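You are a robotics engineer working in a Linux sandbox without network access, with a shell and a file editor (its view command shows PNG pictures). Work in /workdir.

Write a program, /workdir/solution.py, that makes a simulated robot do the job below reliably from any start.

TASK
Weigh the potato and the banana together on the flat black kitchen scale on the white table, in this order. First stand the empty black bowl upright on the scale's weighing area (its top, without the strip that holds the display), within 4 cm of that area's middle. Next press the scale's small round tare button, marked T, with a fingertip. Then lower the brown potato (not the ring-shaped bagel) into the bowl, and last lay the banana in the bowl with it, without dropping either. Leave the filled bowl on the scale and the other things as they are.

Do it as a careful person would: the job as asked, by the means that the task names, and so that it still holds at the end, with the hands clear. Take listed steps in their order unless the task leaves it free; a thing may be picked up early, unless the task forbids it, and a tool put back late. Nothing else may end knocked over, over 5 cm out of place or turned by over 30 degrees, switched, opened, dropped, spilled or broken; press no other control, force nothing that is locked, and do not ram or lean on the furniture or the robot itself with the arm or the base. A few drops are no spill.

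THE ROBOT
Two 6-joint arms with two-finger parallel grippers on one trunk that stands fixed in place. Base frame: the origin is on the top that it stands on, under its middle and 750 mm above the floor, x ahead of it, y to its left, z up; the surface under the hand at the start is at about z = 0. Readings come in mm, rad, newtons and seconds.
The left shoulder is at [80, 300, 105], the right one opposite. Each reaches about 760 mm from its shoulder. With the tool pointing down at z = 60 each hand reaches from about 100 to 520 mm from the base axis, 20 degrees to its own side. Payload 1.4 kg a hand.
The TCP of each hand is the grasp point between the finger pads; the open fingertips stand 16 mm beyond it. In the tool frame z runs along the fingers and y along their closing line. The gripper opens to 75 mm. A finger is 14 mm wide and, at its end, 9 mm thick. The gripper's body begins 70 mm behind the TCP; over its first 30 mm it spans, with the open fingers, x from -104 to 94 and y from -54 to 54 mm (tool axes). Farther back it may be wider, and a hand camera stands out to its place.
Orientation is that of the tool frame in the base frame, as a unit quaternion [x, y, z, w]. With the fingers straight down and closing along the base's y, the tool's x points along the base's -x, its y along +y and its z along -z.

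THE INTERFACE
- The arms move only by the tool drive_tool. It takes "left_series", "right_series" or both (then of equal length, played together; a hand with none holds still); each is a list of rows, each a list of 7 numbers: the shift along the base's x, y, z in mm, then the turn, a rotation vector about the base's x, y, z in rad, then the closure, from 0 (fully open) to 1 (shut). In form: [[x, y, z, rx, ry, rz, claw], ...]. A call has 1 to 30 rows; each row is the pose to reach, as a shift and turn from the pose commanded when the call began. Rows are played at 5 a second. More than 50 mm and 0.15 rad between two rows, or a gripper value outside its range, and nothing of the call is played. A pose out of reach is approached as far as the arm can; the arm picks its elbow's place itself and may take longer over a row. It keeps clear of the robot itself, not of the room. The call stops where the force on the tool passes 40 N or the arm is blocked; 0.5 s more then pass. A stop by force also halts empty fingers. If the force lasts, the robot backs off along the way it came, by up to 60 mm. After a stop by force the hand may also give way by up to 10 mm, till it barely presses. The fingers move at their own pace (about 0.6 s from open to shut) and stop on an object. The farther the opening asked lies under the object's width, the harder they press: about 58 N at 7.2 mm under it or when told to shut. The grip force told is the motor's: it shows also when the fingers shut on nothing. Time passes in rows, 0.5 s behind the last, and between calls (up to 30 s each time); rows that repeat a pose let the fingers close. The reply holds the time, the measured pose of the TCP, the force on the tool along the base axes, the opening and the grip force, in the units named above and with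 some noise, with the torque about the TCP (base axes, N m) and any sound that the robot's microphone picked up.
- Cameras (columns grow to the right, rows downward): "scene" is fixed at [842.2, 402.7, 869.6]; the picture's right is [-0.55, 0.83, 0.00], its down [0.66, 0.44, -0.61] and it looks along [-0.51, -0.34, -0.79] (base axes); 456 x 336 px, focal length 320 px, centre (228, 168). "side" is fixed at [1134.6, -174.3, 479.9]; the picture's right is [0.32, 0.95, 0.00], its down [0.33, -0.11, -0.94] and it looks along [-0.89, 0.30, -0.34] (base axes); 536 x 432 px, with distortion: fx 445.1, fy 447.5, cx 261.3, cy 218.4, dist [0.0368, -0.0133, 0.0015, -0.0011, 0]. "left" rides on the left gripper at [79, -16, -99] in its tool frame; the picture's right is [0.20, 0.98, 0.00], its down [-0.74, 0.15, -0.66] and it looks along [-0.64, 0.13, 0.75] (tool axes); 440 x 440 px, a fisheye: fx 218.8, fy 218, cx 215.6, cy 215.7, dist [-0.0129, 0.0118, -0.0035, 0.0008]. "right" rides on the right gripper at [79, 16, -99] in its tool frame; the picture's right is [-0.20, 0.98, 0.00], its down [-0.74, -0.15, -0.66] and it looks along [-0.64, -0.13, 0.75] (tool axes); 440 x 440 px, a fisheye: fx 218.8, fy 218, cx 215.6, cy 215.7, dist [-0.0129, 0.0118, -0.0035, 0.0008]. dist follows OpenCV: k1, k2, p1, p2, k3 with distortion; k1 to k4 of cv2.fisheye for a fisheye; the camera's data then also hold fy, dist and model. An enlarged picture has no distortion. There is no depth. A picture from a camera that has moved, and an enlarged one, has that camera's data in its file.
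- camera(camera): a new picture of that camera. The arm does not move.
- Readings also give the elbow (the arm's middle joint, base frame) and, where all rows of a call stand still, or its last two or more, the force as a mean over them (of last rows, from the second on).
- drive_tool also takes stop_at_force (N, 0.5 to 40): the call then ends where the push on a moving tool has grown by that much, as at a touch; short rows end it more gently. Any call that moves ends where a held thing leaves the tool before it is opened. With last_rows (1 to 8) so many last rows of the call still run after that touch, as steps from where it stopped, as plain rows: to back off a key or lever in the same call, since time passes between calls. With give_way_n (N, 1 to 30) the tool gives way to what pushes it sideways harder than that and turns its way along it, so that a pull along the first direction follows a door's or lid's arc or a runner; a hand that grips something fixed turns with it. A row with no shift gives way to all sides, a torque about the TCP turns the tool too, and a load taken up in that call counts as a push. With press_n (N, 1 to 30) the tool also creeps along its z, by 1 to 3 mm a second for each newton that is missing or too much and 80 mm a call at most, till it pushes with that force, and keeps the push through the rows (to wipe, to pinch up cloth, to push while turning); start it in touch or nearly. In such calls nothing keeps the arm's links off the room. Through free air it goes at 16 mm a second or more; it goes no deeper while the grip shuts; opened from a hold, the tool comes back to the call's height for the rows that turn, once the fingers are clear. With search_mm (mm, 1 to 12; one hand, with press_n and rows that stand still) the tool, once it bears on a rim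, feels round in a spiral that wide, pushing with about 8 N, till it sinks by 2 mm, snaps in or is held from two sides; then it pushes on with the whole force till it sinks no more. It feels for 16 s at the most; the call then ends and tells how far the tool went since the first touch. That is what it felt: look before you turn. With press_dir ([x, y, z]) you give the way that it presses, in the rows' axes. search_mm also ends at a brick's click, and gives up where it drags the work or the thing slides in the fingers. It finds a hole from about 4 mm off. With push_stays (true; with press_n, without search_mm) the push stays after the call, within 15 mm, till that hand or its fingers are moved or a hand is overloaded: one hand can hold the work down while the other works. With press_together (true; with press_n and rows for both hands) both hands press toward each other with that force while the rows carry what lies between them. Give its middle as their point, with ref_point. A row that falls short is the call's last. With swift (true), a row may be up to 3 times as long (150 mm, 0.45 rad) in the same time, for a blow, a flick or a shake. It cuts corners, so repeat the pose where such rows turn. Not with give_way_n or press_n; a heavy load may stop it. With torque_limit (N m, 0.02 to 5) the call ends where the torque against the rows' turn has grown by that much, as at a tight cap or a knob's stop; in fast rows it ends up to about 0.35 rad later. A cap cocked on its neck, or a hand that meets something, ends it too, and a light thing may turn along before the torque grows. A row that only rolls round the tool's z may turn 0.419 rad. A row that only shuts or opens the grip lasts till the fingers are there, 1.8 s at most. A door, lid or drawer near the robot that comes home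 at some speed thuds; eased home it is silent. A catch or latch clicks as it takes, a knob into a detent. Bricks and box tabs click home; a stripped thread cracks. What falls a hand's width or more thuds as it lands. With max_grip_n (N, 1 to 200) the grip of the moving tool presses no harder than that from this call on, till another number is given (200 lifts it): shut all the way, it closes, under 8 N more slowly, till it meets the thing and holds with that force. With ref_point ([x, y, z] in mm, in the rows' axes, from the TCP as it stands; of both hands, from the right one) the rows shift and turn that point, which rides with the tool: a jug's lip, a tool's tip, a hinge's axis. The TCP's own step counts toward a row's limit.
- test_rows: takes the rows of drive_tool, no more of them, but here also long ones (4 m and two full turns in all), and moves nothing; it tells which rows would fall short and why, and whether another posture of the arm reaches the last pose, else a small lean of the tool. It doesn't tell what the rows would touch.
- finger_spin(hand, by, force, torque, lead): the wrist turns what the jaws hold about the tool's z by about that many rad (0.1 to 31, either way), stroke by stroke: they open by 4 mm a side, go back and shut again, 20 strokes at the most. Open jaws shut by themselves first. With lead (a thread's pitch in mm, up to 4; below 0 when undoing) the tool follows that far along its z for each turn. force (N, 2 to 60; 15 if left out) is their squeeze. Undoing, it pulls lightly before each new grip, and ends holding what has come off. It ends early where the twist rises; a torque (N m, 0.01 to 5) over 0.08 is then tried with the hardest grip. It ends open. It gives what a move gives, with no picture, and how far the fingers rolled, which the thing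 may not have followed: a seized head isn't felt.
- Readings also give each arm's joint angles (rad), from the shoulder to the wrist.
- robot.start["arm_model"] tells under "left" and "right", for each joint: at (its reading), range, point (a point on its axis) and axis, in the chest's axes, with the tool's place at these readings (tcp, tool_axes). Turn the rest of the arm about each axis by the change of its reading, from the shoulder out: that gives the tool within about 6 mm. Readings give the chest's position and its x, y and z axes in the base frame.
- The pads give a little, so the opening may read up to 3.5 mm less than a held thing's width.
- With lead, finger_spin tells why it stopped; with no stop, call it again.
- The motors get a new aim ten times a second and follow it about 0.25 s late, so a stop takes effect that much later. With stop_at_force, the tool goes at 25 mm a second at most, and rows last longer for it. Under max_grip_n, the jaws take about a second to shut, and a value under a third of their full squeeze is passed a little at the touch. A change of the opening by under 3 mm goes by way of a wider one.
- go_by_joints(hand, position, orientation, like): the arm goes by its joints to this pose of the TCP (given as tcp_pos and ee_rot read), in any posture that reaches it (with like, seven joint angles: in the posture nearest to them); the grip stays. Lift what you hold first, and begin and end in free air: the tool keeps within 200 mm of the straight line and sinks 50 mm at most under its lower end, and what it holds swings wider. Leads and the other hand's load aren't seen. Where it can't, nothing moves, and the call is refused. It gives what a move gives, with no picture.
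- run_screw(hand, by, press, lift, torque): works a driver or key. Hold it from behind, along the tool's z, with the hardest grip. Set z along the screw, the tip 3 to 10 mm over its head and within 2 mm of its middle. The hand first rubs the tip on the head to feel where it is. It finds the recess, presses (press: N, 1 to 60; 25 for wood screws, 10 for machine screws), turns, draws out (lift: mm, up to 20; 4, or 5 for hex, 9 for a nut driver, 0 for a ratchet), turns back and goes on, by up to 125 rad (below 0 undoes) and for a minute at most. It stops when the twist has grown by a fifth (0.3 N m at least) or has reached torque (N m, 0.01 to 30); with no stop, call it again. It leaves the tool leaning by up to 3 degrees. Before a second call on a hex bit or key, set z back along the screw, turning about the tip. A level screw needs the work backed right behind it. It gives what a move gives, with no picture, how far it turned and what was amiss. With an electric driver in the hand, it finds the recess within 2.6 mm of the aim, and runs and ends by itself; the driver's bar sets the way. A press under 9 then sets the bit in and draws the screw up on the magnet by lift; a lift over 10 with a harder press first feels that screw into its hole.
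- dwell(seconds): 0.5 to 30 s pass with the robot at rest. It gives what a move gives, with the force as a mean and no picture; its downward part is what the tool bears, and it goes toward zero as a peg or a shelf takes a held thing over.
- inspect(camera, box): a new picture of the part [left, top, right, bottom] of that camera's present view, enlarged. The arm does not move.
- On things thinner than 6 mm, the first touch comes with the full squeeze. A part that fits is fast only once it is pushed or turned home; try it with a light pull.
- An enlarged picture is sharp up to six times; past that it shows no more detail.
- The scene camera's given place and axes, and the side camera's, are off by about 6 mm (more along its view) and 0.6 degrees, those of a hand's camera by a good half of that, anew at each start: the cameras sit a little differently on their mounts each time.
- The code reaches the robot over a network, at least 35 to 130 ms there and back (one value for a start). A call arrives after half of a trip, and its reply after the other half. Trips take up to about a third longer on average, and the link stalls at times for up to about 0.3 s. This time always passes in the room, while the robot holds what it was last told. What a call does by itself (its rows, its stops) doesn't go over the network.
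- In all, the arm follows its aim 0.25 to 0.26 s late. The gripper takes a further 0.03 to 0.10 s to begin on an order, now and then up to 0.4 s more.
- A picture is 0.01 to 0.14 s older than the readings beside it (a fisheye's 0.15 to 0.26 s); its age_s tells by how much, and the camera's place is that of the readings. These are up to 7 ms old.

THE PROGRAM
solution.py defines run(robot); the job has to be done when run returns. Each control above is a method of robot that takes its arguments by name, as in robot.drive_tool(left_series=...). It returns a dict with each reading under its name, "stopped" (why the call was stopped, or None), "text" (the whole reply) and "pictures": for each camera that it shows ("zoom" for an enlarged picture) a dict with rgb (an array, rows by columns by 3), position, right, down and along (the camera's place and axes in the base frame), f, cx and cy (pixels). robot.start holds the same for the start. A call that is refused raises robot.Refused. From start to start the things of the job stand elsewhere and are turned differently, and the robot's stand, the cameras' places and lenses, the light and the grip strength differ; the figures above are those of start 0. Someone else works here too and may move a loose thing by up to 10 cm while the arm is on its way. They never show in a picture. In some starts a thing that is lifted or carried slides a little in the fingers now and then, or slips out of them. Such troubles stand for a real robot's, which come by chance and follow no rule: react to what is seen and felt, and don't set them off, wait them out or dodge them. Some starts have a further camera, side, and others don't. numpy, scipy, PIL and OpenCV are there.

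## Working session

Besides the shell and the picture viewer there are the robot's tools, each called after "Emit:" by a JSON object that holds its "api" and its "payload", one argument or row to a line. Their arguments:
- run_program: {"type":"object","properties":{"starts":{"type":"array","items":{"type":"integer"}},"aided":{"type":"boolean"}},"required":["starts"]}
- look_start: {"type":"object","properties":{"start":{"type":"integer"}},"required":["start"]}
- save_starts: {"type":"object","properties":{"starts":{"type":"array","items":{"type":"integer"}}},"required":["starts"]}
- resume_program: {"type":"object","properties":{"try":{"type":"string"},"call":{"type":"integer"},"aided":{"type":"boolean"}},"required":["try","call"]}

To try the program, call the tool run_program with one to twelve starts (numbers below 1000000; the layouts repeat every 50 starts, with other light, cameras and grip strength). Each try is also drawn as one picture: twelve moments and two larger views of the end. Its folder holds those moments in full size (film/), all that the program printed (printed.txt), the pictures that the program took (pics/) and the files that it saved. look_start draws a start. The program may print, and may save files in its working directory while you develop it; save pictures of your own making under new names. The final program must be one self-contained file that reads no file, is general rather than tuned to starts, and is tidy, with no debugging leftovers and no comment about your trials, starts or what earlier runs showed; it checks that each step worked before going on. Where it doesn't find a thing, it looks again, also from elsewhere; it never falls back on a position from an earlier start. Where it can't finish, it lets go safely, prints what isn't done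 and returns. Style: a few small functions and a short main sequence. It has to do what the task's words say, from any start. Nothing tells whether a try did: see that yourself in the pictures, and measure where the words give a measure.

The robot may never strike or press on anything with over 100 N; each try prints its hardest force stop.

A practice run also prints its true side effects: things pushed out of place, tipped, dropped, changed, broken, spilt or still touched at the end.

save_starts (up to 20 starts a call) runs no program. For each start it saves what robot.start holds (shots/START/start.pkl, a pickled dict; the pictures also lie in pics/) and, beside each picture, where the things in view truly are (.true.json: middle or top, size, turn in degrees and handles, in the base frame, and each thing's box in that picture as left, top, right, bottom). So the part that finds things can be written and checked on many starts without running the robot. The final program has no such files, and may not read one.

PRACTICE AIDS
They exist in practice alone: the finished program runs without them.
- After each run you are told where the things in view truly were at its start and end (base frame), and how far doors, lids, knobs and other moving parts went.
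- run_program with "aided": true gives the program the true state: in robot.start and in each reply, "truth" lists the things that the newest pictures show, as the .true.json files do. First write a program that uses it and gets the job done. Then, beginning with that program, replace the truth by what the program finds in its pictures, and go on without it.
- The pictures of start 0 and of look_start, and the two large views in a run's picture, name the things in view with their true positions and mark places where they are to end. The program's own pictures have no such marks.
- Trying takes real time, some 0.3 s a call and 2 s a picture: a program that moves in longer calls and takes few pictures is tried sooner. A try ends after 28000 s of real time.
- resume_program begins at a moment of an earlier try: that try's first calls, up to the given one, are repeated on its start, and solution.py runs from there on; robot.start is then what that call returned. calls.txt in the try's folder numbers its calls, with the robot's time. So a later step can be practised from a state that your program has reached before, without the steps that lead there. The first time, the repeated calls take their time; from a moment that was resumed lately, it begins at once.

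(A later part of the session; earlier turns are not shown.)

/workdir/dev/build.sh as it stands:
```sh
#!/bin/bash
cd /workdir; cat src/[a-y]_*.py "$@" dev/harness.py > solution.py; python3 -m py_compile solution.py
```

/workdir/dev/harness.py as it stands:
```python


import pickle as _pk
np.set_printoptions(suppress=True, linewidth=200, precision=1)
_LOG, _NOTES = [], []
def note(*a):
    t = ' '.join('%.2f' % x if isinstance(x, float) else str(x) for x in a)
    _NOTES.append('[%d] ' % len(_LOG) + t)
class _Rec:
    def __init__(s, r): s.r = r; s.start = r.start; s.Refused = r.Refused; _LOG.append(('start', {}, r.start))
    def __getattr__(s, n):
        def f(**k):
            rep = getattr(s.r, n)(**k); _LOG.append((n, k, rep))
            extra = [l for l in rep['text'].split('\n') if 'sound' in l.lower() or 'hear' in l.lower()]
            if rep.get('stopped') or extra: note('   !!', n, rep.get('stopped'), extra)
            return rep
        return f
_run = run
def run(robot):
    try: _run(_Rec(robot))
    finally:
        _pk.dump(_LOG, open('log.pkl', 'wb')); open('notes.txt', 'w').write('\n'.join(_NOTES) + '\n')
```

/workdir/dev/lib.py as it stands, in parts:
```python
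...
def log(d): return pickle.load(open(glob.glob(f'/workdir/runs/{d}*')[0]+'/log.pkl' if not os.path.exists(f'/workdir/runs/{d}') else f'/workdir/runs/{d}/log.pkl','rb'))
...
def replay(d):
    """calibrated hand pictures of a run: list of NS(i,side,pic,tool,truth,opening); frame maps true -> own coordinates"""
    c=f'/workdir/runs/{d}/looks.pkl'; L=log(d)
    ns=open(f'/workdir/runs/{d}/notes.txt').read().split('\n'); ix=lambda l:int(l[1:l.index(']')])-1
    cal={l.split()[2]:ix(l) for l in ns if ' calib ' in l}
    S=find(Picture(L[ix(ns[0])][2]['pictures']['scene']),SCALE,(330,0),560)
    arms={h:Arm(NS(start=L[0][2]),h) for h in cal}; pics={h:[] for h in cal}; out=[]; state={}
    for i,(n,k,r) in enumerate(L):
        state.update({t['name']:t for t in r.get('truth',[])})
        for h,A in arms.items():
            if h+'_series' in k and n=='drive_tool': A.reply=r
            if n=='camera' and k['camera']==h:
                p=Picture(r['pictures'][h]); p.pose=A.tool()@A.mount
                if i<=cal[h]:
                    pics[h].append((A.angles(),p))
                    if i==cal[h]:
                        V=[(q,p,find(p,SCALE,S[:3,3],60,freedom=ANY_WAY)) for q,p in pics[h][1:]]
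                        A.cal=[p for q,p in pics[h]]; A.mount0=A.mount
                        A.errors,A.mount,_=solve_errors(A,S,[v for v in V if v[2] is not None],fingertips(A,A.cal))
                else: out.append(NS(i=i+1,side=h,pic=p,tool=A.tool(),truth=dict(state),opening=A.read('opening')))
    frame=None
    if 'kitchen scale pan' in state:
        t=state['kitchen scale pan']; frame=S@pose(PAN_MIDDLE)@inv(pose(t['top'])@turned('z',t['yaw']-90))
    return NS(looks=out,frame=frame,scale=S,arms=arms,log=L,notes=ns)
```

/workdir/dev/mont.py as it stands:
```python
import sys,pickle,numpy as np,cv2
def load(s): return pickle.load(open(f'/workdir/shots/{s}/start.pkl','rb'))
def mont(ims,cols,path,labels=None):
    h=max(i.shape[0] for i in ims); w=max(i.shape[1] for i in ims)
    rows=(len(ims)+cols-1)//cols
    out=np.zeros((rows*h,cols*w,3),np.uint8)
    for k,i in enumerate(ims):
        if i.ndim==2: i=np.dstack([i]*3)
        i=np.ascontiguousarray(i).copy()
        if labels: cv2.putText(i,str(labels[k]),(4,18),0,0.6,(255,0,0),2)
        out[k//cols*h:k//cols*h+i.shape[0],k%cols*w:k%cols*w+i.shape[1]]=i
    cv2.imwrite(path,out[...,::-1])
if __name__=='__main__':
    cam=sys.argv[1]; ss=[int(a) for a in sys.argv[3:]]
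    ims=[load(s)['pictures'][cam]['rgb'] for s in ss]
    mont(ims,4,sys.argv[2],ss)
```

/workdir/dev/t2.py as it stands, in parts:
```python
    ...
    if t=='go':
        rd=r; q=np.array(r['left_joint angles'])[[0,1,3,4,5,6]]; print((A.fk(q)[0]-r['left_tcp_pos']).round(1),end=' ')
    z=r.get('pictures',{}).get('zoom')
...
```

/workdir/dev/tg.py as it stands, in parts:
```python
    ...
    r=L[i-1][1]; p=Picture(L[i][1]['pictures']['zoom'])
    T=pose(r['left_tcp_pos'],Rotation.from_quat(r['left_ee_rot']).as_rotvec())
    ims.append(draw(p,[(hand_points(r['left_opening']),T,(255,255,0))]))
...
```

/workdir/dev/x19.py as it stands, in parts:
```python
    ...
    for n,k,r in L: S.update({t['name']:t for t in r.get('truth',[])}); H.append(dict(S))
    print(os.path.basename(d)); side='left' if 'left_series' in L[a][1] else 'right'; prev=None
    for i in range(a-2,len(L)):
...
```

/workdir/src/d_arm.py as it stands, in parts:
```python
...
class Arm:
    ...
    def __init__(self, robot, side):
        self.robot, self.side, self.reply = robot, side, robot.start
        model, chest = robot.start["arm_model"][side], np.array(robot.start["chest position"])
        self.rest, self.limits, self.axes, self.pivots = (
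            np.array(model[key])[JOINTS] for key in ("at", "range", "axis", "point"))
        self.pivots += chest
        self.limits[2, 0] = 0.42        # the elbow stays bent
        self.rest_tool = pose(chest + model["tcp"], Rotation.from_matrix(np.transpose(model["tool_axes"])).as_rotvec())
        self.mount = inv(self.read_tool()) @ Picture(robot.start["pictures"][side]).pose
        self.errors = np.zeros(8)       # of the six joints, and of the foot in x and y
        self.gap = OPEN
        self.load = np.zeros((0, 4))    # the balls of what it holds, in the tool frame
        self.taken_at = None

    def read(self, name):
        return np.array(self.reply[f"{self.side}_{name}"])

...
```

Emit:
{"api": "run_program", "payload": {
  "starts": [30,31,32,33,34,35,36,37,38,39]
}}

```text
start 30: the program ran to its end; ended at 274 s after 148 calls; force stops 0; side effects: none; picture: runs/023_start30/film.png
truly, at the start (base frame, mm): takeout bowl middle [467.0, 211.0, 35.0], turned -4.0 degrees; kitchen scale pan top [412.0, -20.0, 18.0], turned 90.0 degrees; kitchen scale tare button middle [516.0, 35.0, 19.0], slid to -0.0 (shut 0.0, open 2.0); potato middle [421.0, -307.0, 24.0], turned 143.0 degrees; banana middle [205.0, 58.0, 16.0]; wide usb plug middle [404.0, -388.0, 3.0], turned 40.0 degrees; raisin bagel middle [240.0, -143.0, 19.0]; cross screwdriver middle [340.0, -560.0, 15.0], turned -172.0 degrees; carrot middle [360.0, 600.0, 16.0], turned -105.0 degrees; kitchen scale middle [430.0, -20.0, 9.0], turned 90.0 degrees; apple middle [230.0, 540.0, 33.0], turned -150.0 degrees; chilli middle [241.0, -28.0, 9.0], turned 180.0 degrees; long usb cable middle [112.0, -470.0, 2.0]; onion middle [120.0, 500.0, 39.0], turned -170.0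 degrees; laptop power button middle [280.0, -679.0, 9.0], slid to -0.0 (shut 0.0, open 2.0); tape wad middle [5.0, -458.0, 4.0], turned 150.0 degrees
truly, at the end (base frame, mm): takeout bowl middle [415.0, -24.0, 53.0], turned -5.0 degrees; kitchen scale pan top [412.0, -20.0, 18.0], turned 90.0 degrees; kitchen scale tare button middle [516.0, 35.0, 19.0], slid to -0.0 (shut 0.0, open 2.0); potato middle [424.0, -41.0, 46.0], turned -147.0 degrees; banana middle [420.0, 10.0, 62.0]; apple middle [230.0, 540.0, 33.0], turned -150.0 degrees; cross screwdriver middle [340.0, -560.0, 15.0], turned -172.0 degrees; onion middle [120.0, 500.0, 39.0], turned -170.0 degrees; wide usb plug middle [404.0, -388.0, 3.0], turned 40.0 degrees; long usb cable middle [112.0, -470.0, 2.0]; laptop power button middle [280.0, -679.0, 9.0], slid to -0.0 (shut 0.0, open 2.0); tape wad middle [5.0, -458.0, 4.0], turned 150.0 degrees; paper cup middle [-20.0, 480.0, 56.0], turned 180.0 degrees; raisin bagel middle [240.0, -143.0, 19.0]; pencil middle [114.0, -720.0, 4.0], turned 156.0 degrees; dinner plate middle [50.0, 700.0, 13.0], turned 180.0 degrees
truly, parts that move: kitchen scale tare button slides from 0 (shut) to 2 (open) mm: -0 at the start, -0 to 2 on the way, -0 at the end; laptop power button slides from 0 (shut) to 2 (open) mm: -0 at the start, -0 to -0 on the way, -0 at the end; laptop lid turns from 0 (shut) to 125 (open) degrees: 108.1 at the start, 108.1 to 108.1 on the way, 108.1 at the end; clamp jaw slides from -27 (shut) to 30 (open) mm: -0.8 at the start, -0.8 to -0.8 on the way, -0.8 at the end; clamp release lever turns from 0 (shut) to 20 (open) degrees: -0 at the start, -0 to -0 on the way, -0 at the end
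Done: the potato and the banana are in the tared bowl on the scale.

start 31: the program ran to its end; ended at 279 s after 151 calls; force stops 0; side effects: none; picture: runs/023_start31/film.png
truly, at the start (base frame, mm): takeout bowl middle [295.0, 401.0, 35.0], turned 96.0 degrees; kitchen scale pan top [362.0, 80.0, 18.0], turned 90.0 degrees; kitchen scale tare button middle [466.0, 135.0, 19.0], slid to -0.0 (shut 0.0, open 2.0); potato middle [326.0, -108.0, 24.0], turned 16.0 degrees; banana middle [155.0, 158.0, 16.0]; wide usb plug middle [354.0, -288.0, 3.0], turned 40.0 degrees; apple middle [180.0, 640.0, 33.0], turned -150.0 degrees; onion middle [70.0, 600.0, 39.0], turned -170.0 degrees; cross screwdriver middle [290.0, -460.0, 15.0], turned -172.0 degrees; carrot middle [310.0, 700.0, 16.0], turned -105.0 degrees; paper cup middle [-70.0, 580.0, 56.0], turned 180.0 degrees; dinner plate middle [0.0, 800.0, 13.0], turned 180.0 degrees; hex key middle [210.0, 870.0, 3.0], turned -95.0 degrees; raisin bagel middle [190.0, -43.0, 19.0]; laptop power button middle [230.0, -579.0, 9.0], slid to -0.0 (shut 0.0, open 2.0); long usb cable middle [62.0, -370.0, 2.0]
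truly, at the end (base frame, mm): takeout bowl middle [368.0, 85.0, 53.0], turned 107.0 degrees; kitchen scale pan top [362.0, 80.0, 18.0], turned 90.0 degrees; kitchen scale tare button middle [466.0, 135.0, 19.0], slid to -0.0 (shut 0.0, open 2.0); potato middle [361.0, 92.0, 46.0], turned 87.0 degrees; banana middle [394.0, 60.0, 63.0]; cross screwdriver middle [290.0, -460.0, 15.0], turned -172.0 degrees; laptop power button middle [230.0, -579.0, 9.0], slid to -0.0 (shut 0.0, open 2.0); wide usb plug middle [354.0, -288.0, 3.0], turned 40.0 degrees; apple middle [180.0, 640.0, 33.0], turned -150.0 degrees; carrot middle [310.0, 700.0, 16.0], turned -105.0 degrees; long usb cable middle [62.0, -370.0, 2.0]; onion middle [70.0, 600.0, 39.0], turned -170.0 degrees; pencil middle [64.0, -620.0, 4.0], turned 156.0 degrees; laptop lid middle [162.0, -745.0, 121.0], turned to 108.1 degrees (shut 0.0, open 125.0); laptop middle [307.0, -745.0, 8.0], turned 90.0 degrees; tape wad middle [-45.0, -358.0, 4.0], turned 150.0 degrees
truly, parts that move: kitchen scale tare button slides from 0 (shut) to 2 (open) mm: -0 at the start, -0 to 1.9 on the way, -0 at the end; laptop power button slides from 0 (shut) to 2 (open) mm: -0 at the start, -0 to -0 on the way, -0 at the end; laptop lid turns from 0 (shut) to 125 (open) degrees: 108.1 at the start, 108.1 to 108.1 on the way, 108.1 at the end
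Done: the potato and the banana are in the tared bowl on the scale.

start 32: the program ran to its end; ended at 273 s after 142 calls; force stops 0; side effects: none; picture: runs/023_start32/film.png
truly, at the start (base frame, mm): takeout bowl middle [426.0, 346.0, 35.0], turned 93.0 degrees; kitchen scale pan top [412.0, 30.0, 18.0], turned 90.0 degrees; kitchen scale tare button middle [516.0, 85.0, 19.0], slid to -0.0 (shut 0.0, open 2.0); potato middle [287.0, -267.0, 24.0], turned 82.0 degrees; banana middle [205.0, 108.0, 16.0]; wide usb plug middle [404.0, -338.0, 3.0], turned 40.0 degrees; cross screwdriver middle [340.0, -510.0, 15.0], turned -172.0 degrees; raisin bagel middle [240.0, -93.0, 19.0]; kitchen scale middle [430.0, 30.0, 9.0], turned 90.0 degrees; chilli middle [241.0, 22.0, 9.0], turned 180.0 degrees; long usb cable middle [112.0, -420.0, 2.0]; carrot middle [360.0, 650.0, 16.0], turned -105.0 degrees; apple middle [230.0, 590.0, 33.0], turned -150.0 degrees; laptop power button middle [280.0, -629.0, 9.0], slid to -0.0 (shut 0.0, open 2.0); onion middle [120.0, 550.0, 39.0], turned -170.0 degrees; tape wad middle [5.0, -408.0, 4.0], turned 150.0 degrees
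truly, at the end (base frame, mm): takeout bowl middle [416.0, 31.0, 53.0], turned 87.0 degrees; kitchen scale pan top [412.0, 30.0, 18.0], turned 90.0 degrees; kitchen scale tare button middle [516.0, 85.0, 19.0], slid to -0.0 (shut 0.0, open 2.0); potato middle [428.0, 17.0, 46.0], turned 73.0 degrees; banana middle [422.0, 65.0, 62.0]; cross screwdriver middle [340.0, -510.0, 15.0], turned -172.0 degrees; apple middle [230.0, 590.0, 33.0], turned -150.0 degrees; long usb cable middle [112.0, -420.0, 2.0]; onion middle [120.0, 550.0, 39.0], turned -170.0 degrees; laptop power button middle [280.0, -629.0, 9.0], slid to -0.0 (shut 0.0, open 2.0); wide usb plug middle [404.0, -338.0, 3.0], turned 40.0 degrees; carrot middle [360.0, 650.0, 16.0], turned -105.0 degrees; tape wad middle [5.0, -408.0, 4.0], turned 150.0 degrees; pencil middle [114.0, -670.0, 4.0], turned 156.0 degrees; paper cup middle [-20.0, 530.0, 56.0], turned 180.0 degrees; laptop lid middle [212.0, -795.0, 121.0], turned to 108.1 degrees (shut 0.0, open 125.0)
truly, parts that move: kitchen scale tare button slides from 0 (shut) to 2 (open) mm: -0 at the start, -0 to 2 on the way, -0 at the end; laptop power button slides from 0 (shut) to 2 (open) mm: -0 at the start, -0 to -0 on the way, -0 at the end; laptop lid turns from 0 (shut) to 125 (open) degrees: 108.1 at the start, 108.1 to 108.1 on the way, 108.1 at the end
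Done: the potato and the banana are in the tared bowl on the scale.

start 33: the program ran to its end; ended at 313 s after 171 calls; force stops 0; side effects: none; picture: runs/023_start33/film.png
truly, at the start (base frame, mm): takeout bowl middle [438.0, 318.0, 35.0], turned -155.0 degrees; kitchen scale pan top [412.0, 30.0, 18.0], turned 90.0 degrees; kitchen scale tare button middle [516.0, 85.0, 19.0], slid to -0.0 (shut 0.0, open 2.0); potato middle [488.0, -122.0, 24.0], turned 118.0 degrees; banana middle [205.0, 108.0, 16.0]; wide usb plug middle [404.0, -338.0, 3.0], turned 40.0 degrees; cross screwdriver middle [340.0, -510.0, 15.0], turned -172.0 degrees; raisin bagel middle [240.0, -93.0, 19.0]; kitchen scale middle [430.0, 30.0, 9.0], turned 90.0 degrees; chilli middle [241.0, 22.0, 9.0], turned 180.0 degrees; long usb cable middle [112.0, -420.0, 2.0]; carrot middle [360.0, 650.0, 16.0], turned -105.0 degrees; apple middle [230.0, 590.0, 33.0], turned -150.0 degrees; laptop power button middle [280.0, -629.0, 9.0], slid to -0.0 (shut 0.0, open 2.0); onion middle [120.0, 550.0, 39.0], turned -170.0 degrees
truly, at the end (base frame, mm): takeout bowl middle [425.0, 30.0, 53.0], turned -159.0 degrees; kitchen scale pan top [412.0, 30.0, 18.0], turned 90.0 degrees; potato middle [436.0, 27.0, 46.0], turned -124.0 degrees; banana middle [424.0, 66.0, 62.0]; cross screwdriver middle [340.0, -510.0, 15.0], turned -172.0 degrees; apple middle [230.0, 590.0, 33.0], turned -150.0 degrees; onion middle [120.0, 550.0, 39.0], turned -170.0 degrees; long usb cable middle [112.0, -420.0, 2.0]; laptop power button middle [280.0, -629.0, 9.0], slid to -0.0 (shut 0.0, open 2.0); wide usb plug middle [404.0, -338.0, 3.0], turned 40.0 degrees; carrot middle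 [360.0, 650.0, 16.0], turned -105.0 degrees; tape wad middle [5.0, -408.0, 4.0], turned 150.0 degrees; paper cup middle [-20.0, 530.0, 56.0], turned 180.0 degrees; pencil middle [114.0, -670.0, 4.0], turned 156.0 degrees; laptop lid middle [212.0, -795.0, 121.0], turned to 108.1 degrees (shut 0.0, open 125.0); raisin bagel middle [240.0, -93.0, 19.0]
truly, parts that move: kitchen scale tare button slides from 0 (shut) to 2 (open) mm: -0 at the start, -0 to 2 on the way, -0 at the end; laptop power button slides from 0 (shut) to 2 (open) mm: -0 at the start, -0 to -0 on the way, -0 at the end; laptop lid turns from 0 (shut) to 125 (open) degrees: 108.1 at the start, 108.1 to 108.1 on the way, 108.1 at the end
Trouble: the left hand did not get to [543.  94. 120.].
Done: the potato and the banana are in the tared bowl on the scale.

start 34: the program ran to its end; ended at 266 s after 140 calls; force stops 0; side effects: none; picture: runs/023_start34/film.png
truly, at the start (base frame, mm): takeout bowl middle [503.0, 271.0, 35.0], turned 1.0 degrees; kitchen scale pan top [412.0, 30.0, 18.0], turned 90.0 degrees; kitchen scale tare button middle [516.0, 85.0, 19.0], slid to -0.0 (shut 0.0, open 2.0); potato middle [447.0, -173.0, 24.0], turned 29.0 degrees; banana middle [205.0, 108.0, 16.0]; wide usb plug middle [404.0, -338.0, 3.0], turned 40.0 degrees; cross screwdriver middle [340.0, -510.0, 15.0], turned -172.0 degrees; raisin bagel middle [240.0, -93.0, 19.0]; kitchen scale middle [430.0, 30.0, 9.0], turned 90.0 degrees; chilli middle [241.0, 22.0, 9.0], turned 180.0 degrees; long usb cable middle [112.0, -420.0, 2.0]; carrot middle [360.0, 650.0, 16.0], turned -105.0 degrees; apple middle [230.0, 590.0, 33.0], turned -150.0 degrees; laptop power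 button middle [280.0, -629.0, 9.0], slid to -0.0 (shut 0.0, open 2.0); onion middle [120.0, 550.0, 39.0], turned -170.0 degrees; tape wad middle [5.0, -408.0, 4.0], turned 150.0 degrees
truly, at the end (base frame, mm): takeout bowl middle [418.0, 28.0, 53.0], turned -8.0 degrees; kitchen scale pan top [412.0, 30.0, 18.0], turned 90.0 degrees; kitchen scale tare button middle [516.0, 85.0, 19.0], slid to -0.0 (shut 0.0, open 2.0); potato middle [433.0, 20.0, 46.0], turned 78.0 degrees; banana middle [424.0, 64.0, 65.0]; apple middle [230.0, 590.0, 33.0], turned -150.0 degrees; cross screwdriver middle [340.0, -510.0, 15.0], turned -172.0 degrees; onion middle [120.0, 550.0, 39.0], turned -170.0 degrees; long usb cable middle [112.0, -420.0, 2.0]; wide usb plug middle [404.0, -338.0, 3.0], turned 40.0 degrees; laptop power button middle [280.0, -629.0, 9.0], slid to -0.0 (shut 0.0, open 2.0); carrot middle [360.0, 650.0, 16.0], turned -105.0 degrees; tape wad middle [5.0, -408.0, 4.0], turned 150.0 degrees; paper cup middle [-20.0, 530.0, 56.0], turned 180.0 degrees; pencil middle [114.0, -670.0, 4.0], turned 156.0 degrees; laptop lid middle [212.0, -795.0, 121.0], turned to 108.1 degrees (shut 0.0, open 125.0)
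truly, parts that move: kitchen scale tare button slides from 0 (shut) to 2 (open) mm: -0 at the start, -0 to 2 on the way, -0 at the end; laptop power button slides from 0 (shut) to 2 (open) mm: -0 at the start, -0 to -0 on the way, -0 at the end; laptop lid turns from 0 (shut) to 125 (open) degrees: 108.1 at the start, 108.1 to 108.1 on the way, 108.1 at the end
Done: the potato and the banana are in the tared bowl on the scale.

start 35: the program ran to its end; ended at 248 s after 139 calls; force stops 0; side effects: none; picture: runs/023_start35/film.png
truly, at the start (base frame, mm): takeout bowl middle [434.0, 285.0, 35.0], turned 89.0 degrees; kitchen scale pan top [362.0, 30.0, 18.0], turned 90.0 degrees; kitchen scale tare button middle [466.0, 85.0, 19.0], slid to -0.0 (shut 0.0, open 2.0); potato middle [394.0, -258.0, 24.0], turned -171.0 degrees; banana middle [155.0, 108.0, 16.0]; wide usb plug middle [354.0, -338.0, 3.0], turned 40.0 degrees; cross screwdriver middle [290.0, -510.0, 15.0], turned -172.0 degrees; kitchen scale middle [380.0, 30.0, 9.0], turned 90.0 degrees; raisin bagel middle [190.0, -93.0, 19.0]; carrot middle [310.0, 650.0, 16.0], turned -105.0 degrees; chilli middle [191.0, 22.0, 9.0], turned 180.0 degrees; apple middle [180.0, 590.0, 33.0], turned -150.0 degrees; long usb cable middle [62.0, -420.0, 2.0]; onion middle [70.0, 550.0, 39.0], turned -170.0 degrees
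truly, at the end (base frame, mm): takeout bowl middle [363.0, 25.0, 53.0], turned 85.0 degrees; kitchen scale pan top [362.0, 30.0, 18.0], turned 90.0 degrees; kitchen scale tare button middle [466.0, 85.0, 19.0], slid to -0.0 (shut 0.0, open 2.0); potato middle [372.0, 15.0, 46.0], turned -145.0 degrees; banana middle [368.0, 59.0, 62.0]; cross screwdriver middle [290.0, -510.0, 15.0], turned -172.0 degrees; apple middle [180.0, 590.0, 33.0], turned -150.0 degrees; wide usb plug middle [354.0, -338.0, 3.0], turned 40.0 degrees; carrot middle [310.0, 650.0, 16.0], turned -105.0 degrees; laptop power button middle [230.0, -629.0, 9.0], slid to -0.0 (shut 0.0, open 2.0); onion middle [70.0, 550.0, 39.0], turned -170.0 degrees; long usb cable middle [62.0, -420.0, 2.0]; pencil middle [64.0, -670.0, 4.0], turned 156.0 degrees; tape wad middle [-45.0, -408.0, 4.0], turned 150.0 degrees; laptop lid middle [162.0, -795.0, 121.0], turned to 108.1 degrees (shut 0.0, open 125.0); laptop middle [307.0, -795.0, 8.0], turned 90.0 degrees
truly, parts that move: kitchen scale tare button slides from 0 (shut) to 2 (open) mm: -0 at the start, -0 to 2 on the way, -0 at the end; laptop lid turns from 0 (shut) to 125 (open) degrees: 108.1 at the start, 108.1 to 108.1 on the way, 108.1 at the end; laptop power button slides from 0 (shut) to 2 (open) mm: -0 at the start, -0 to -0 on the way, -0 at the end; clamp release lever turns from 0 (shut) to 20 (open) degrees: -0 at the start, -0 to -0 on the way, -0 at the end
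Done: the potato and the banana are in the tared bowl on the scale.

start 36: the program ran to its end; ended at 272 s after 150 calls; force stops 0; side effects: none; picture: runs/023_start36/film.png
truly, at the start (base frame, mm): takeout bowl middle [471.0, 319.0, 35.0], turned 69.0 degrees; kitchen scale pan top [412.0, 30.0, 18.0], turned 90.0 degrees; kitchen scale tare button middle [516.0, 85.0, 19.0], slid to -0.0 (shut 0.0, open 2.0); potato middle [457.0, -227.0, 24.0], turned 140.0 degrees; banana middle [205.0, 108.0, 16.0]; wide usb plug middle [404.0, -338.0, 3.0], turned 40.0 degrees; cross screwdriver middle [340.0, -510.0, 15.0], turned -172.0 degrees; raisin bagel middle [240.0, -93.0, 19.0]; kitchen scale middle [430.0, 30.0, 9.0], turned 90.0 degrees; chilli middle [241.0, 22.0, 9.0], turned 180.0 degrees; long usb cable middle [112.0, -420.0, 2.0]; carrot middle [360.0, 650.0, 16.0], turned -105.0 degrees; apple middle [230.0, 590.0, 33.0], turned -150.0 degrees; laptop power button middle [280.0, -629.0, 9.0], slid to -0.0 (shut 0.0, open 2.0); onion middle [120.0, 550.0, 39.0], turned -170.0 degrees
truly, at the end (base frame, mm): takeout bowl middle [414.0, 25.0, 53.0], turned 65.0 degrees; kitchen scale pan top [412.0, 30.0, 18.0], turned 90.0 degrees; kitchen scale tare button middle [516.0, 85.0, 19.0], slid to -0.0 (shut 0.0, open 2.0); potato middle [427.0, 20.0, 46.0], turned -98.0 degrees; banana middle [408.0, 60.0, 62.0]; cross screwdriver middle [340.0, -510.0, 15.0], turned -172.0 degrees; apple middle [230.0, 590.0, 33.0], turned -150.0 degrees; long usb cable middle [112.0, -420.0, 2.0]; onion middle [120.0, 550.0, 39.0], turned -170.0 degrees; laptop power button middle [280.0, -629.0, 9.0], slid to -0.0 (shut 0.0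, open 2.0); wide usb plug middle [404.0, -338.0, 3.0], turned 40.0 degrees; carrot middle [360.0, 650.0, 16.0], turned -105.0 degrees; pencil middle [114.0, -670.0, 4.0], turned 156.0 degrees; paper cup middle [-20.0, 530.0, 56.0], turned 180.0 degrees; laptop lid middle [212.0, -795.0, 121.0], turned to 108.1 degrees (shut 0.0, open 125.0); laptop middle [357.0, -795.0, 8.0], turned 90.0 degrees
truly, parts that move: kitchen scale tare button slides from 0 (shut) to 2 (open) mm: -0 at the start, -0 to 2 on the way, -0 at the end; laptop power button slides from 0 (shut) to 2 (open) mm: -0 at the start, -0 to -0 on the way, -0 at the end; laptop lid turns from 0 (shut) to 125 (open) degrees: 108.1 at the start, 108.1 to 108.1 on the way, 108.1 at the end
Done: the potato and the banana are in the tared bowl on the scale.

start 37: the program ran to its end; ended at 255 s after 140 calls; force stops 0; side effects: none; picture: runs/023_start37/film.png
truly, at the start (base frame, mm): takeout bowl middle [302.0, 305.0, 35.0], turned 97.0 degrees; kitchen scale pan top [412.0, 80.0, 18.0], turned 90.0 degrees; kitchen scale tare button middle [516.0, 135.0, 19.0], slid to -0.0 (shut 0.0, open 2.0); potato middle [465.0, -118.0, 24.0], turned -128.0 degrees; banana middle [205.0, 158.0, 16.0]; wide usb plug middle [404.0, -288.0, 3.0], turned 40.0 degrees; cross screwdriver middle [340.0, -460.0, 15.0], turned -172.0 degrees; kitchen scale middle [430.0, 80.0, 9.0], turned 90.0 degrees; chilli middle [241.0, 72.0, 9.0], turned 180.0 degrees; raisin bagel middle [240.0, -43.0, 19.0]; long usb cable middle [112.0, -370.0, 2.0]; laptop power button middle [280.0, -579.0, 9.0], slid to -0.0 (shut 0.0, open 2.0); apple middle [230.0, 640.0, 33.0], turned -150.0 degrees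; carrot middle [360.0, 700.0, 16.0], turned -105.0 degrees; tape wad middle [5.0, -358.0, 4.0], turned 150.0 degrees; onion middle [120.0, 600.0, 39.0], turned -170.0 degrees
truly, at the end (base frame, mm): takeout bowl middle [414.0, 85.0, 53.0], turned 100.0 degrees; kitchen scale pan top [412.0, 80.0, 18.0], turned 90.0 degrees; kitchen scale tare button middle [516.0, 135.0, 19.0], slid to -0.0 (shut 0.0, open 2.0); potato middle [426.0, 75.0, 46.0], turned -158.0 degrees; banana middle [418.0, 117.0, 60.0]; cross screwdriver middle [340.0, -460.0, 15.0], turned -172.0 degrees; laptop power button middle [280.0, -579.0, 9.0], slid to -0.0 (shut 0.0, open 2.0); long usb cable middle [112.0, -370.0, 2.0]; apple middle [230.0, 640.0, 33.0], turned -150.0 degrees; onion middle [120.0, 600.0, 39.0], turned -170.0 degrees; wide usb plug middle [404.0, -288.0, 3.0], turned 40.0 degrees; carrot middle [360.0, 700.0, 16.0], turned -105.0 degrees; pencil middle [114.0, -620.0, 4.0], turned 156.0 degrees; laptop lid middle [212.0, -745.0, 121.0], turned to 108.1 degrees (shut 0.0, open 125.0); paper cup middle [-20.0, 580.0, 56.0], turned 180.0 degrees; laptop middle [357.0, -745.0, 8.0], turned 90.0 degrees
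truly, parts that move: kitchen scale tare button slides from 0 (shut) to 2 (open) mm: -0 at the start, -0 to 2 on the way, -0 at the end; laptop power button slides from 0 (shut) to 2 (open) mm: -0 at the start, -0 to -0 on the way, -0 at the end; laptop lid turns from 0 (shut) to 125 (open) degrees: 108.1 at the start, 108.1 to 108.1 on the way, 108.1 at the end
Done: the potato and the banana are in the tared bowl on the scale.

start 38: the program ran to its end; ended at 261 s after 142 calls; force stops 0; side effects: none; picture: runs/023_start38/film.png
truly, at the start (base frame, mm): takeout bowl middle [511.0, 321.0, 35.0], turned 154.0 degrees; kitchen scale pan top [412.0, 30.0, 18.0], turned 90.0 degrees; kitchen scale tare button middle [516.0, 85.0, 19.0], slid to -0.0 (shut 0.0, open 2.0); potato middle [495.0, -188.0, 24.0], turned -108.0 degrees; banana middle [205.0, 108.0, 16.0]; apple middle [230.0, 590.0, 33.0], turned -150.0 degrees; onion middle [120.0, 550.0, 39.0], turned -170.0 degrees; wide usb plug middle [404.0, -338.0, 3.0], turned 40.0 degrees; carrot middle [360.0, 650.0, 16.0], turned -105.0 degrees; paper cup middle [-20.0, 530.0, 56.0], turned 180.0 degrees; cross screwdriver middle [340.0, -510.0, 15.0], turned -172.0 degrees; raisin bagel middle [240.0, -93.0, 19.0]; dinner plate middle [50.0, 750.0, 13.0], turned 180.0 degrees; hex key middle [260.0, 820.0, 3.0], turned -95.0 degrees; long usb cable middle [112.0, -420.0, 2.0]; kitchen scale middle [430.0, 30.0, 9.0], turned 90.0 degrees
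truly, at the end (base frame, mm): takeout bowl middle [414.0, 28.0, 53.0], turned 153.0 degrees; kitchen scale pan top [412.0, 30.0, 18.0], turned 90.0 degrees; kitchen scale tare button middle [516.0, 85.0, 19.0], slid to -0.0 (shut 0.0, open 2.0); potato middle [428.0, 20.0, 46.0], turned -90.0 degrees; banana middle [402.0, 60.0, 62.0]; cross screwdriver middle [340.0, -510.0, 15.0], turned -172.0 degrees; apple middle [230.0, 590.0, 33.0], turned -150.0 degrees; wide usb plug middle [404.0, -338.0, 3.0], turned 40.0 degrees; onion middle [120.0, 550.0, 39.0], turned -170.0 degrees; long usb cable middle [112.0, -420.0, 2.0]; carrot middle [360.0, 650.0, 16.0], turned -105.0 degrees; laptop power button middle [280.0, -629.0, 9.0], slid to -0.0 (shut 0.0, open 2.0); paper cup middle [-20.0, 530.0, 56.0], turned 180.0 degrees; pencil middle [114.0, -670.0, 4.0], turned 156.0 degrees; laptop lid middle [212.0, -795.0, 121.0], turned to 108.1 degrees (shut 0.0, open 125.0); raisin bagel middle [240.0, -93.0, 19.0]
truly, parts that move: kitchen scale tare button slides from 0 (shut) to 2 (open) mm: -0 at the start, -0 to 2 on the way, -0 at the end; laptop power button slides from 0 (shut) to 2 (open) mm: -0 at the start, -0 to -0 on the way, -0 at the end; laptop lid turns from 0 (shut) to 125 (open) degrees: 108.1 at the start, 108.1 to 108.1 on the way, 108.1 at the end
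Done: the potato and the banana are in the tared bowl on the scale.

start 39: the program ran to its end; ended at 257 s after 140 calls; force stops 0; side effects: none; picture: runs/023_start39/film.png
truly, at the start (base frame, mm): takeout bowl middle [487.0, 316.0, 35.0], turned 27.0 degrees; kitchen scale pan top [412.0, 30.0, 18.0], turned 90.0 degrees; kitchen scale tare button middle [516.0, 85.0, 19.0], slid to -0.0 (shut 0.0, open 2.0); potato middle [495.0, -228.0, 24.0], turned -172.0 degrees; banana middle [205.0, 108.0, 16.0]; wide usb plug middle [404.0, -338.0, 3.0], turned 40.0 degrees; cross screwdriver middle [340.0, -510.0, 15.0], turned -172.0 degrees; raisin bagel middle [240.0, -93.0, 19.0]; kitchen scale middle [430.0, 30.0, 9.0], turned 90.0 degrees; long usb cable middle [112.0, -420.0, 2.0]; chilli middle [241.0, 22.0, 9.0], turned 180.0 degrees; carrot middle [360.0, 650.0, 16.0], turned -105.0 degrees; apple middle [230.0, 590.0, 33.0], turned -150.0 degrees; laptop power button middle [280.0, -629.0, 9.0], slid to -0.0 (shut 0.0, open 2.0); tape wad middle [5.0, -408.0, 4.0], turned 150.0 degrees
truly, at the end (base frame, mm): takeout bowl middle [413.0, 24.0, 53.0], turned 19.0 degrees; kitchen scale pan top [412.0, 30.0, 18.0], turned 90.0 degrees; kitchen scale tare button middle [516.0, 85.0, 19.0], slid to -0.0 (shut 0.0, open 2.0); potato middle [426.0, 12.0, 46.0], turned -100.0 degrees; banana middle [419.0, 59.0, 63.0]; cross screwdriver middle [340.0, -510.0, 15.0], turned -172.0 degrees; apple middle [230.0, 590.0, 33.0], turned -150.0 degrees; long usb cable middle [112.0, -420.0, 2.0]; onion middle [120.0, 550.0, 39.0], turned -170.0 degrees; wide usb plug middle [404.0, -338.0, 3.0], turned 40.0 degrees; laptop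 power button middle [280.0, -629.0, 9.0], slid to -0.0 (shut 0.0, open 2.0); carrot middle [360.0, 650.0, 16.0], turned -105.0 degrees; tape wad middle [5.0, -408.0, 4.0], turned 150.0 degrees; pencil middle [114.0, -670.0, 4.0], turned 156.0 degrees; paper cup middle [-20.0, 530.0, 56.0], turned 180.0 degrees; laptop lid middle [212.0, -795.0, 121.0], turned to 108.1 degrees (shut 0.0, open 125.0)
truly, parts that move: kitchen scale tare button slides from 0 (shut) to 2 (open) mm: -0 at the start, -0 to 2 on the way, -0 at the end; laptop power button slides from 0 (shut) to 2 (open) mm: -0 at the start, -0 to -0 on the way, -0 at the end; laptop lid turns from 0 (shut) to 125 (open) degrees: 108.1 at the start, 108.1 to 108.1 on the way, 108.1 at the end
Done: the potato and the banana are in the tared bowl on the scale.
```

```bash
cd /workdir; cat runs/023_start33/printed.txt; awk 'NR>=48 && NR<=112 {printf "%s:%s%s ", $1, $2, substr($4,1,3)}' runs/023_start33/calls.txt; echo; ls runs/023_start33
```

```text
Trouble: the left hand did not get to [543.  94. 120.].
Done: the potato and the banana are in the tared bowl on the scale.
48:93.0dri 49:93.0cam 50:95.4dri 51:99.3dri 52:99.3cam 53:102.0dri 54:103.0dri 55:104.8dri 56:105.9dri 57:107.1dri 58:108.7dri 59:109.7dri 60:111.3dri 61:112.7dri 62:114.0dri 63:115.0dri 64:116.4dri 65:119.2dri 66:120.2dri 67:120.3cam 68:125.2dri 69:126.2dri 70:127.6tes 71:132.4dri 72:136.5dri 73:137.7dri 74:139.0dri 75:140.0dri 76:142.2dri 77:143.2dri 78:144.6dri 79:145.8dri 80:147.2dri 81:148.6dri 82:150.0dri 83:151.6dri 84:153.0dri 85:154.6dri 86:155.6dri 87:157.2dri 88:158.7dri 89:160.3dri 90:164.1dri 91:165.1dri 92:166.4tes 93:171.2dri 94:175.2dri 95:176.5dri 96:177.7dri 97:178.7dri 98:180.9dri 99:181.9dri 100:183.3dri 101:184.4dri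 102:185.8dri 103:187.2dri 104:188.4dri 105:189.5dri 106:191.3dri 107:192.4dri 108:196.2dri 109:196.3cam 110:201.7tes 111:202.0cam 112:205.4tes 
calls.txt
film
film.png
pics
printed.txt
solution.py
```

View /workdir/runs/023_start33/film.png

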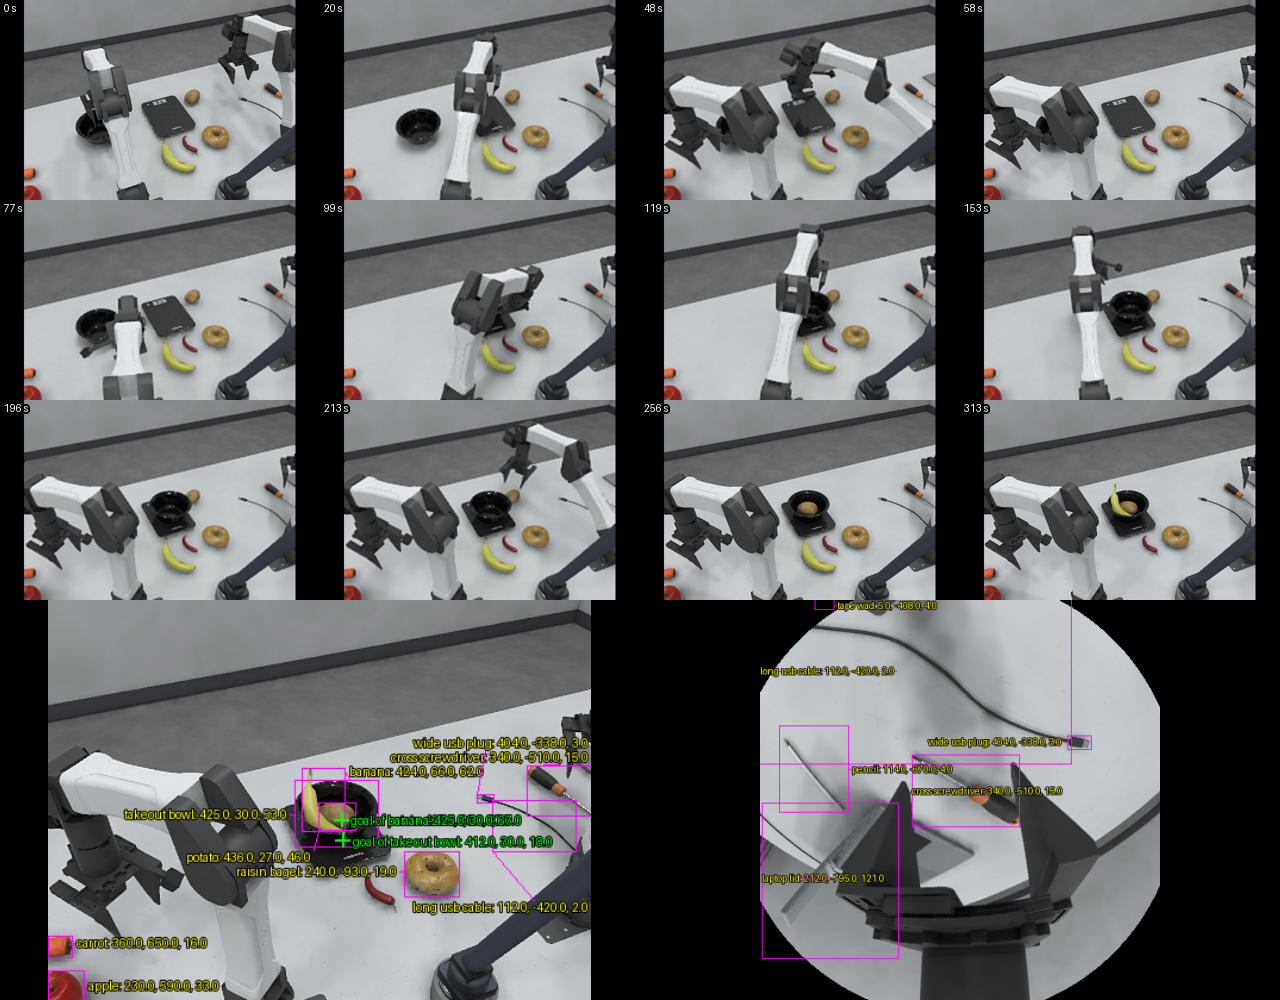

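```bash
cd /workdir; cp solution.py dev/final_v023.py; dev/build.sh; echo ok
```

```text
ok
```

Emit:
{"api": "run_program", "payload": {
  "starts": [33],
  "aided": true
}}

```text
start 33: the program ran to its end; ended at 264 s after 145 calls; force stops 0; side effects: none; picture: runs/024_start33/film.png
truly, at the start (base frame, mm): takeout bowl middle [438.0, 318.0, 35.0], turned -155.0 degrees; kitchen scale pan top [412.0, 30.0, 18.0], turned 90.0 degrees; kitchen scale tare button middle [516.0, 85.0, 19.0], slid to -0.0 (shut 0.0, open 2.0); potato middle [488.0, -122.0, 24.0], turned 118.0 degrees; banana middle [205.0, 108.0, 16.0]; wide usb plug middle [404.0, -338.0, 3.0], turned 40.0 degrees; cross screwdriver middle [340.0, -510.0, 15.0], turned -172.0 degrees; raisin bagel middle [240.0, -93.0, 19.0]; kitchen scale middle [430.0, 30.0, 9.0], turned 90.0 degrees; chilli middle [241.0, 22.0, 9.0], turned 180.0 degrees; long usb cable middle [112.0, -420.0, 2.0]; carrot middle [360.0, 650.0, 16.0], turned -105.0 degrees; apple middle [230.0, 590.0, 33.0], turned -150.0 degrees; laptop power button middle [280.0, -629.0, 9.0], slid to -0.0 (shut 0.0, open 2.0); onion middle [120.0, 550.0, 39.0], turned -170.0 degrees
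truly, at the end (base frame, mm): takeout bowl middle [422.0, 31.0, 53.0], turned -159.0 degrees; kitchen scale pan top [412.0, 30.0, 18.0], turned 90.0 degrees; potato middle [432.0, 25.0, 46.0], turned -130.0 degrees; banana middle [429.0, 66.0, 63.0]; cross screwdriver middle [340.0, -510.0, 15.0], turned -172.0 degrees; apple middle [230.0, 590.0, 33.0], turned -150.0 degrees; long usb cable middle [112.0, -420.0, 2.0]; onion middle [120.0, 550.0, 39.0], turned -170.0 degrees; wide usb plug middle [404.0, -338.0, 3.0], turned 40.0 degrees; laptop power button middle [280.0, -629.0, 9.0], slid to -0.0 (shut 0.0, open 2.0); carrot middle [360.0, 650.0, 16.0], turned -105.0 degrees; tape wad middle [5.0, -408.0, 4.0], turned 150.0 degrees; paper cup middle [-20.0, 530.0, 56.0], turned 180.0 degrees; pencil middle [114.0, -670.0, 4.0], turned 156.0 degrees; laptop lid middle [212.0, -795.0, 121.0], turned to 108.1 degrees (shut 0.0, open 125.0); raisin bagel middle [240.0, -93.0, 19.0]
truly, parts that move: kitchen scale tare button slides from 0 (shut) to 2 (open) mm: -0 at the start, -0 to 2 on the way, -0 at the end; laptop power button slides from 0 (shut) to 2 (open) mm: -0 at the start, -0 to -0 on the way, -0 at the end; laptop lid turns from 0 (shut) to 125 (open) degrees: 108.1 at the start, 108.1 to 108.1 on the way, 108.1 at the end
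Done: the potato and the banana are in the tared bowl on the scale.
```

```bash
cd /workdir/dev; grep -E "calib|press|bowl off|seen|find bowl" ../runs/024_start33/notes.txt | head -16 | cut -c1-150; python3 - <<'E'
from lib import *
L=log('024_start33'); ns=open('/workdir/runs/024_start33/notes.txt').read().split('\n')
a=[int(l[1:l.index(']')])-1 for l in ns if 'pressed' in l][0]
for i in range(a-1,a+9):
    n,k,r=L[i]
    if n=='drive_tool' and 'left_series' in k:
        print(i+1,len(k['left_series']),np.round(k['left_series'][-1],2).tolist(),r['left_tcp_pos'],r['left_joint angles'],r['stopped'],[l[:200] for l in r['text'].split('\n') if 'short' in l or 'reach' in l])
print(L[0][2]['arm_model']['left']['range'])
E
```

```text
[14] calib left 2 0.27 [-0.7  0.3  0.2  2.8  2.8  2.1] [ 33.3 -10.4] [  83.2  -16.4 -107.6]
[25] calib right 2 0.51 [-0.2  0.1 -0.   1.4  2.3 -0.3] [28.6  3. ] [ 78.9  15.4 -96.2]
[30] find bowl [23. 23. 23. 19.] [432.3  54.1  70. ]
[30] find bowl [  36.   25.    1. -191.] [428.8  58.7  72.3]
[31] find bowl [28. 26. 23. 23.] [432.2  54.2  70. ]
[31] find bowl [  36.   19. -191. -257.] [429.5  59.   73.1]
[32] find bowl [92. 92. 59. 37.] [404.1 303.2  70. ]
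[37] find bowl [  80.   33.   12.  -45. -120.] [460.3 319.4  76. ]
[37] seen [56.2 16.2  6. ] [ 0.7 -0.9 -0. ]
[42] find bowl [  87.   85.  -97. -635.] [460.4 319.7  74.9]
[42] seen [0.1 0.3 4.9] [0.2 0.1 0. ]
[64] find bowl [72. 72. 72.] [444.4  21.6  88. ]
[64] bowl off 6.93
[68] press left 31.57 [544.   88.3  37.3] [  0.5 -25.6 -50.9] 16.75
[74] pressed True [-1.3 -0.3 -1.5] [6.4 0.5 6.8]
[91] seen [-5.   2.2 -0. ] [ 0.  0. -7.]
73 2 [1.97, -0.02, 1.64, -0.0, -0.01, -0.0, 1.0] [516.2, 86.0, 56.1] [0.239, 1.009, 0.0, 0.712, 1.246, 1.073, 0.546] None []
74 8 [0.33, -0.84, -19.17, -0.0, -0.01, -0.0, 1.0] [515.2, 85.2, 42.5] [0.239, 1.0, 0.0, 0.785, 1.183, 1.063, 0.545] None []
75 2 [1.19, 0.3, 16.47, 0.01, -0.01, -0.0, 1.0] [518.2, 84.2, 54.3] [0.244, 1.0, 0.0, 0.733, 1.216, 1.08, 0.545] None []
76 4 [0.0, 0.0, 0.0, 0.0, 0.0, 0.0, 1.0] [517.9, 84.6, 53.9] [0.244, 1.0, 0.0, 0.733, 1.218, 1.08, 0.543] None []
77 2 [-0.08, 3.62, 7.11, 0.0, -0.0, 0.0, 1.0] [518.9, 88.2, 62.6] [0.237, 1.005, 0.0, 0.688, 1.258, 1.08, 0.534] None []
78 4 [0.0, 0.0, 0.0, 0.0, 0.0, 0.0, 1.0] [519.0, 88.3, 62.7] [0.237, 1.005, 0.0, 0.688, 1.258, 1.08, 0.534] None []
79 4 [-0.3, 9.96, 19.54, 0.0, -0.0, 0.0, 1.0] [519.7, 98.7, 82.4] [0.216, 1.018, 0.0, 0.583, 1.356, 1.08, 0.515] None []
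80 3 [-0.87, 0.37, 45.23, -0.05, -0.13, -0.0, 1.0] [516.1, 99.8, 126.3] [0.211, 0.822, 0.0, 0.782, 1.225, 1.059, 0.51] None []
81 2 [2.97, -0.23, 21.11, -0.01, -0.01, 0.0, 1.0] [521.2, 98.6, 147.5] [0.209, 0.888, 0.0, 0.576, 1.347, 1.054, 0.51] None []
82 4 [0.0, 0.0, 0.0, 0.0, 0.0, 0.0, 0.0] [520.9, 98.5, 149.0] [0.209, 0.897, 0.0, 0.555, 1.361, 1.051, 0.51] None []
[[-2.58309, 3.01942], [-1.53589, 2.05949], [0.0, 0.0], [0.03491, 3.05433], [-1.53589, 1.53589], [0.03491, 3.10669], [-2.05949, 2.05949]]
```

```bash
cd /workdir; cat > solution.py <<'E'
def run(robot):
    print("\n".join(l for l in robot.start["text"].split("\n") if not l.startswith(("right", "chest")))[:900])
    r = robot.dwell(seconds=1.0)
    print(r["left_tcp_pos"], r["left_joint angles"])
E
```

```text
(no output)
```

Emit:
{"api": "resume_program", "payload": {
  "try": "023_start33",
  "call": 82
}}

```text
start 33: the program ran to its end; ended at 151 s after 1 calls; force stops 0; side effects: none; picture: runs/025_start33/film.png
truly, at the start (base frame, mm): takeout bowl middle [438.0, 318.0, 35.0], turned -155.0 degrees; kitchen scale pan top [412.0, 30.0, 18.0], turned 90.0 degrees; kitchen scale tare button middle [516.0, 85.0, 19.0], slid to -0.0 (shut 0.0, open 2.0); potato middle [488.0, -122.0, 24.0], turned 118.0 degrees; banana middle [205.0, 108.0, 16.0]; wide usb plug middle [404.0, -338.0, 3.0], turned 40.0 degrees; cross screwdriver middle [340.0, -510.0, 15.0], turned -172.0 degrees; raisin bagel middle [240.0, -93.0, 19.0]; kitchen scale middle [430.0, 30.0, 9.0], turned 90.0 degrees; chilli middle [241.0, 22.0, 9.0], turned 180.0 degrees; long usb cable middle [112.0, -420.0, 2.0]; carrot middle [360.0, 650.0, 16.0], turned -105.0 degrees; apple middle [230.0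, 590.0, 33.0], turned -150.0 degrees; laptop power button middle [280.0, -629.0, 9.0], slid to -0.0 (shut 0.0, open 2.0); onion middle [120.0, 550.0, 39.0], turned -170.0 degrees
truly, at the end (base frame, mm): takeout bowl middle [417.0, 22.0, 53.0], turned -157.0 degrees; kitchen scale pan top [412.0, 30.0, 18.0], turned 90.0 degrees; kitchen scale tare button middle [516.0, 85.0, 19.0], slid to -0.0 (shut 0.0, open 2.0); potato middle [488.0, -122.0, 24.0], turned 118.0 degrees; banana middle [205.0, 108.0, 16.0]; kitchen scale middle [430.0, 30.0, 9.0], turned 90.0 degrees; cross screwdriver middle [340.0, -510.0, 15.0], turned -172.0 degrees; long usb cable middle [112.0, -420.0, 2.0]; wide usb plug middle [404.0, -338.0, 3.0], turned 40.0 degrees; tape wad middle [5.0, -408.0, 4.0], turned 150.0 degrees; pencil middle [114.0, -670.0, 4.0], turned 156.0 degrees; chilli middle [241.0, 22.0, 9.0], turned 180.0 degrees; laptop lid middle [212.0, -795.0, 121.0], turned to 108.1 degrees (shut 0.0, open 125.0); raisin bagel middle [240.0, -93.0, 19.0]; laptop middle [357.0, -795.0, 8.0], turned 90.0 degrees
truly, parts that move: kitchen scale tare button slides from 0 (shut) to 2 (open) mm: -0 at the start, -0 to 2 on the way, -0 at the end; laptop power button slides from 0 (shut) to 2 (open) mm: -0 at the start, -0 to -0 on the way, -0 at the end; laptop lid turns from 0 (shut) to 125 (open) degrees: 108.1 at the start, 108.1 to 108.1 on the way, 108.1 at the end
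clock: 149.2
left_tcp_pos: [540.2, 85.0, 137.7]
left_ee_rot: [-0.254, 0.94, -0.215, 0.081]
left_contact_force: [-8.1, 0.9, -4.3]
left_moment: [-0.24, -0.72, 0.04]
left_opening: 0.2
left_grip_force: 0.0
left_joint angles: [0.272, 0.934, 0.0, 0.49, 1.346, 1.29, 0.853]
left_elbow: [283.9, 239.6, 262.1]
left joints allow a turn about the tool's z of: [0.175, -1.222]
[543.5, 84.2, 136.2] [0.272, 0.939, 0.0, 0.489, 1.335, 1.29, 0.853]
```

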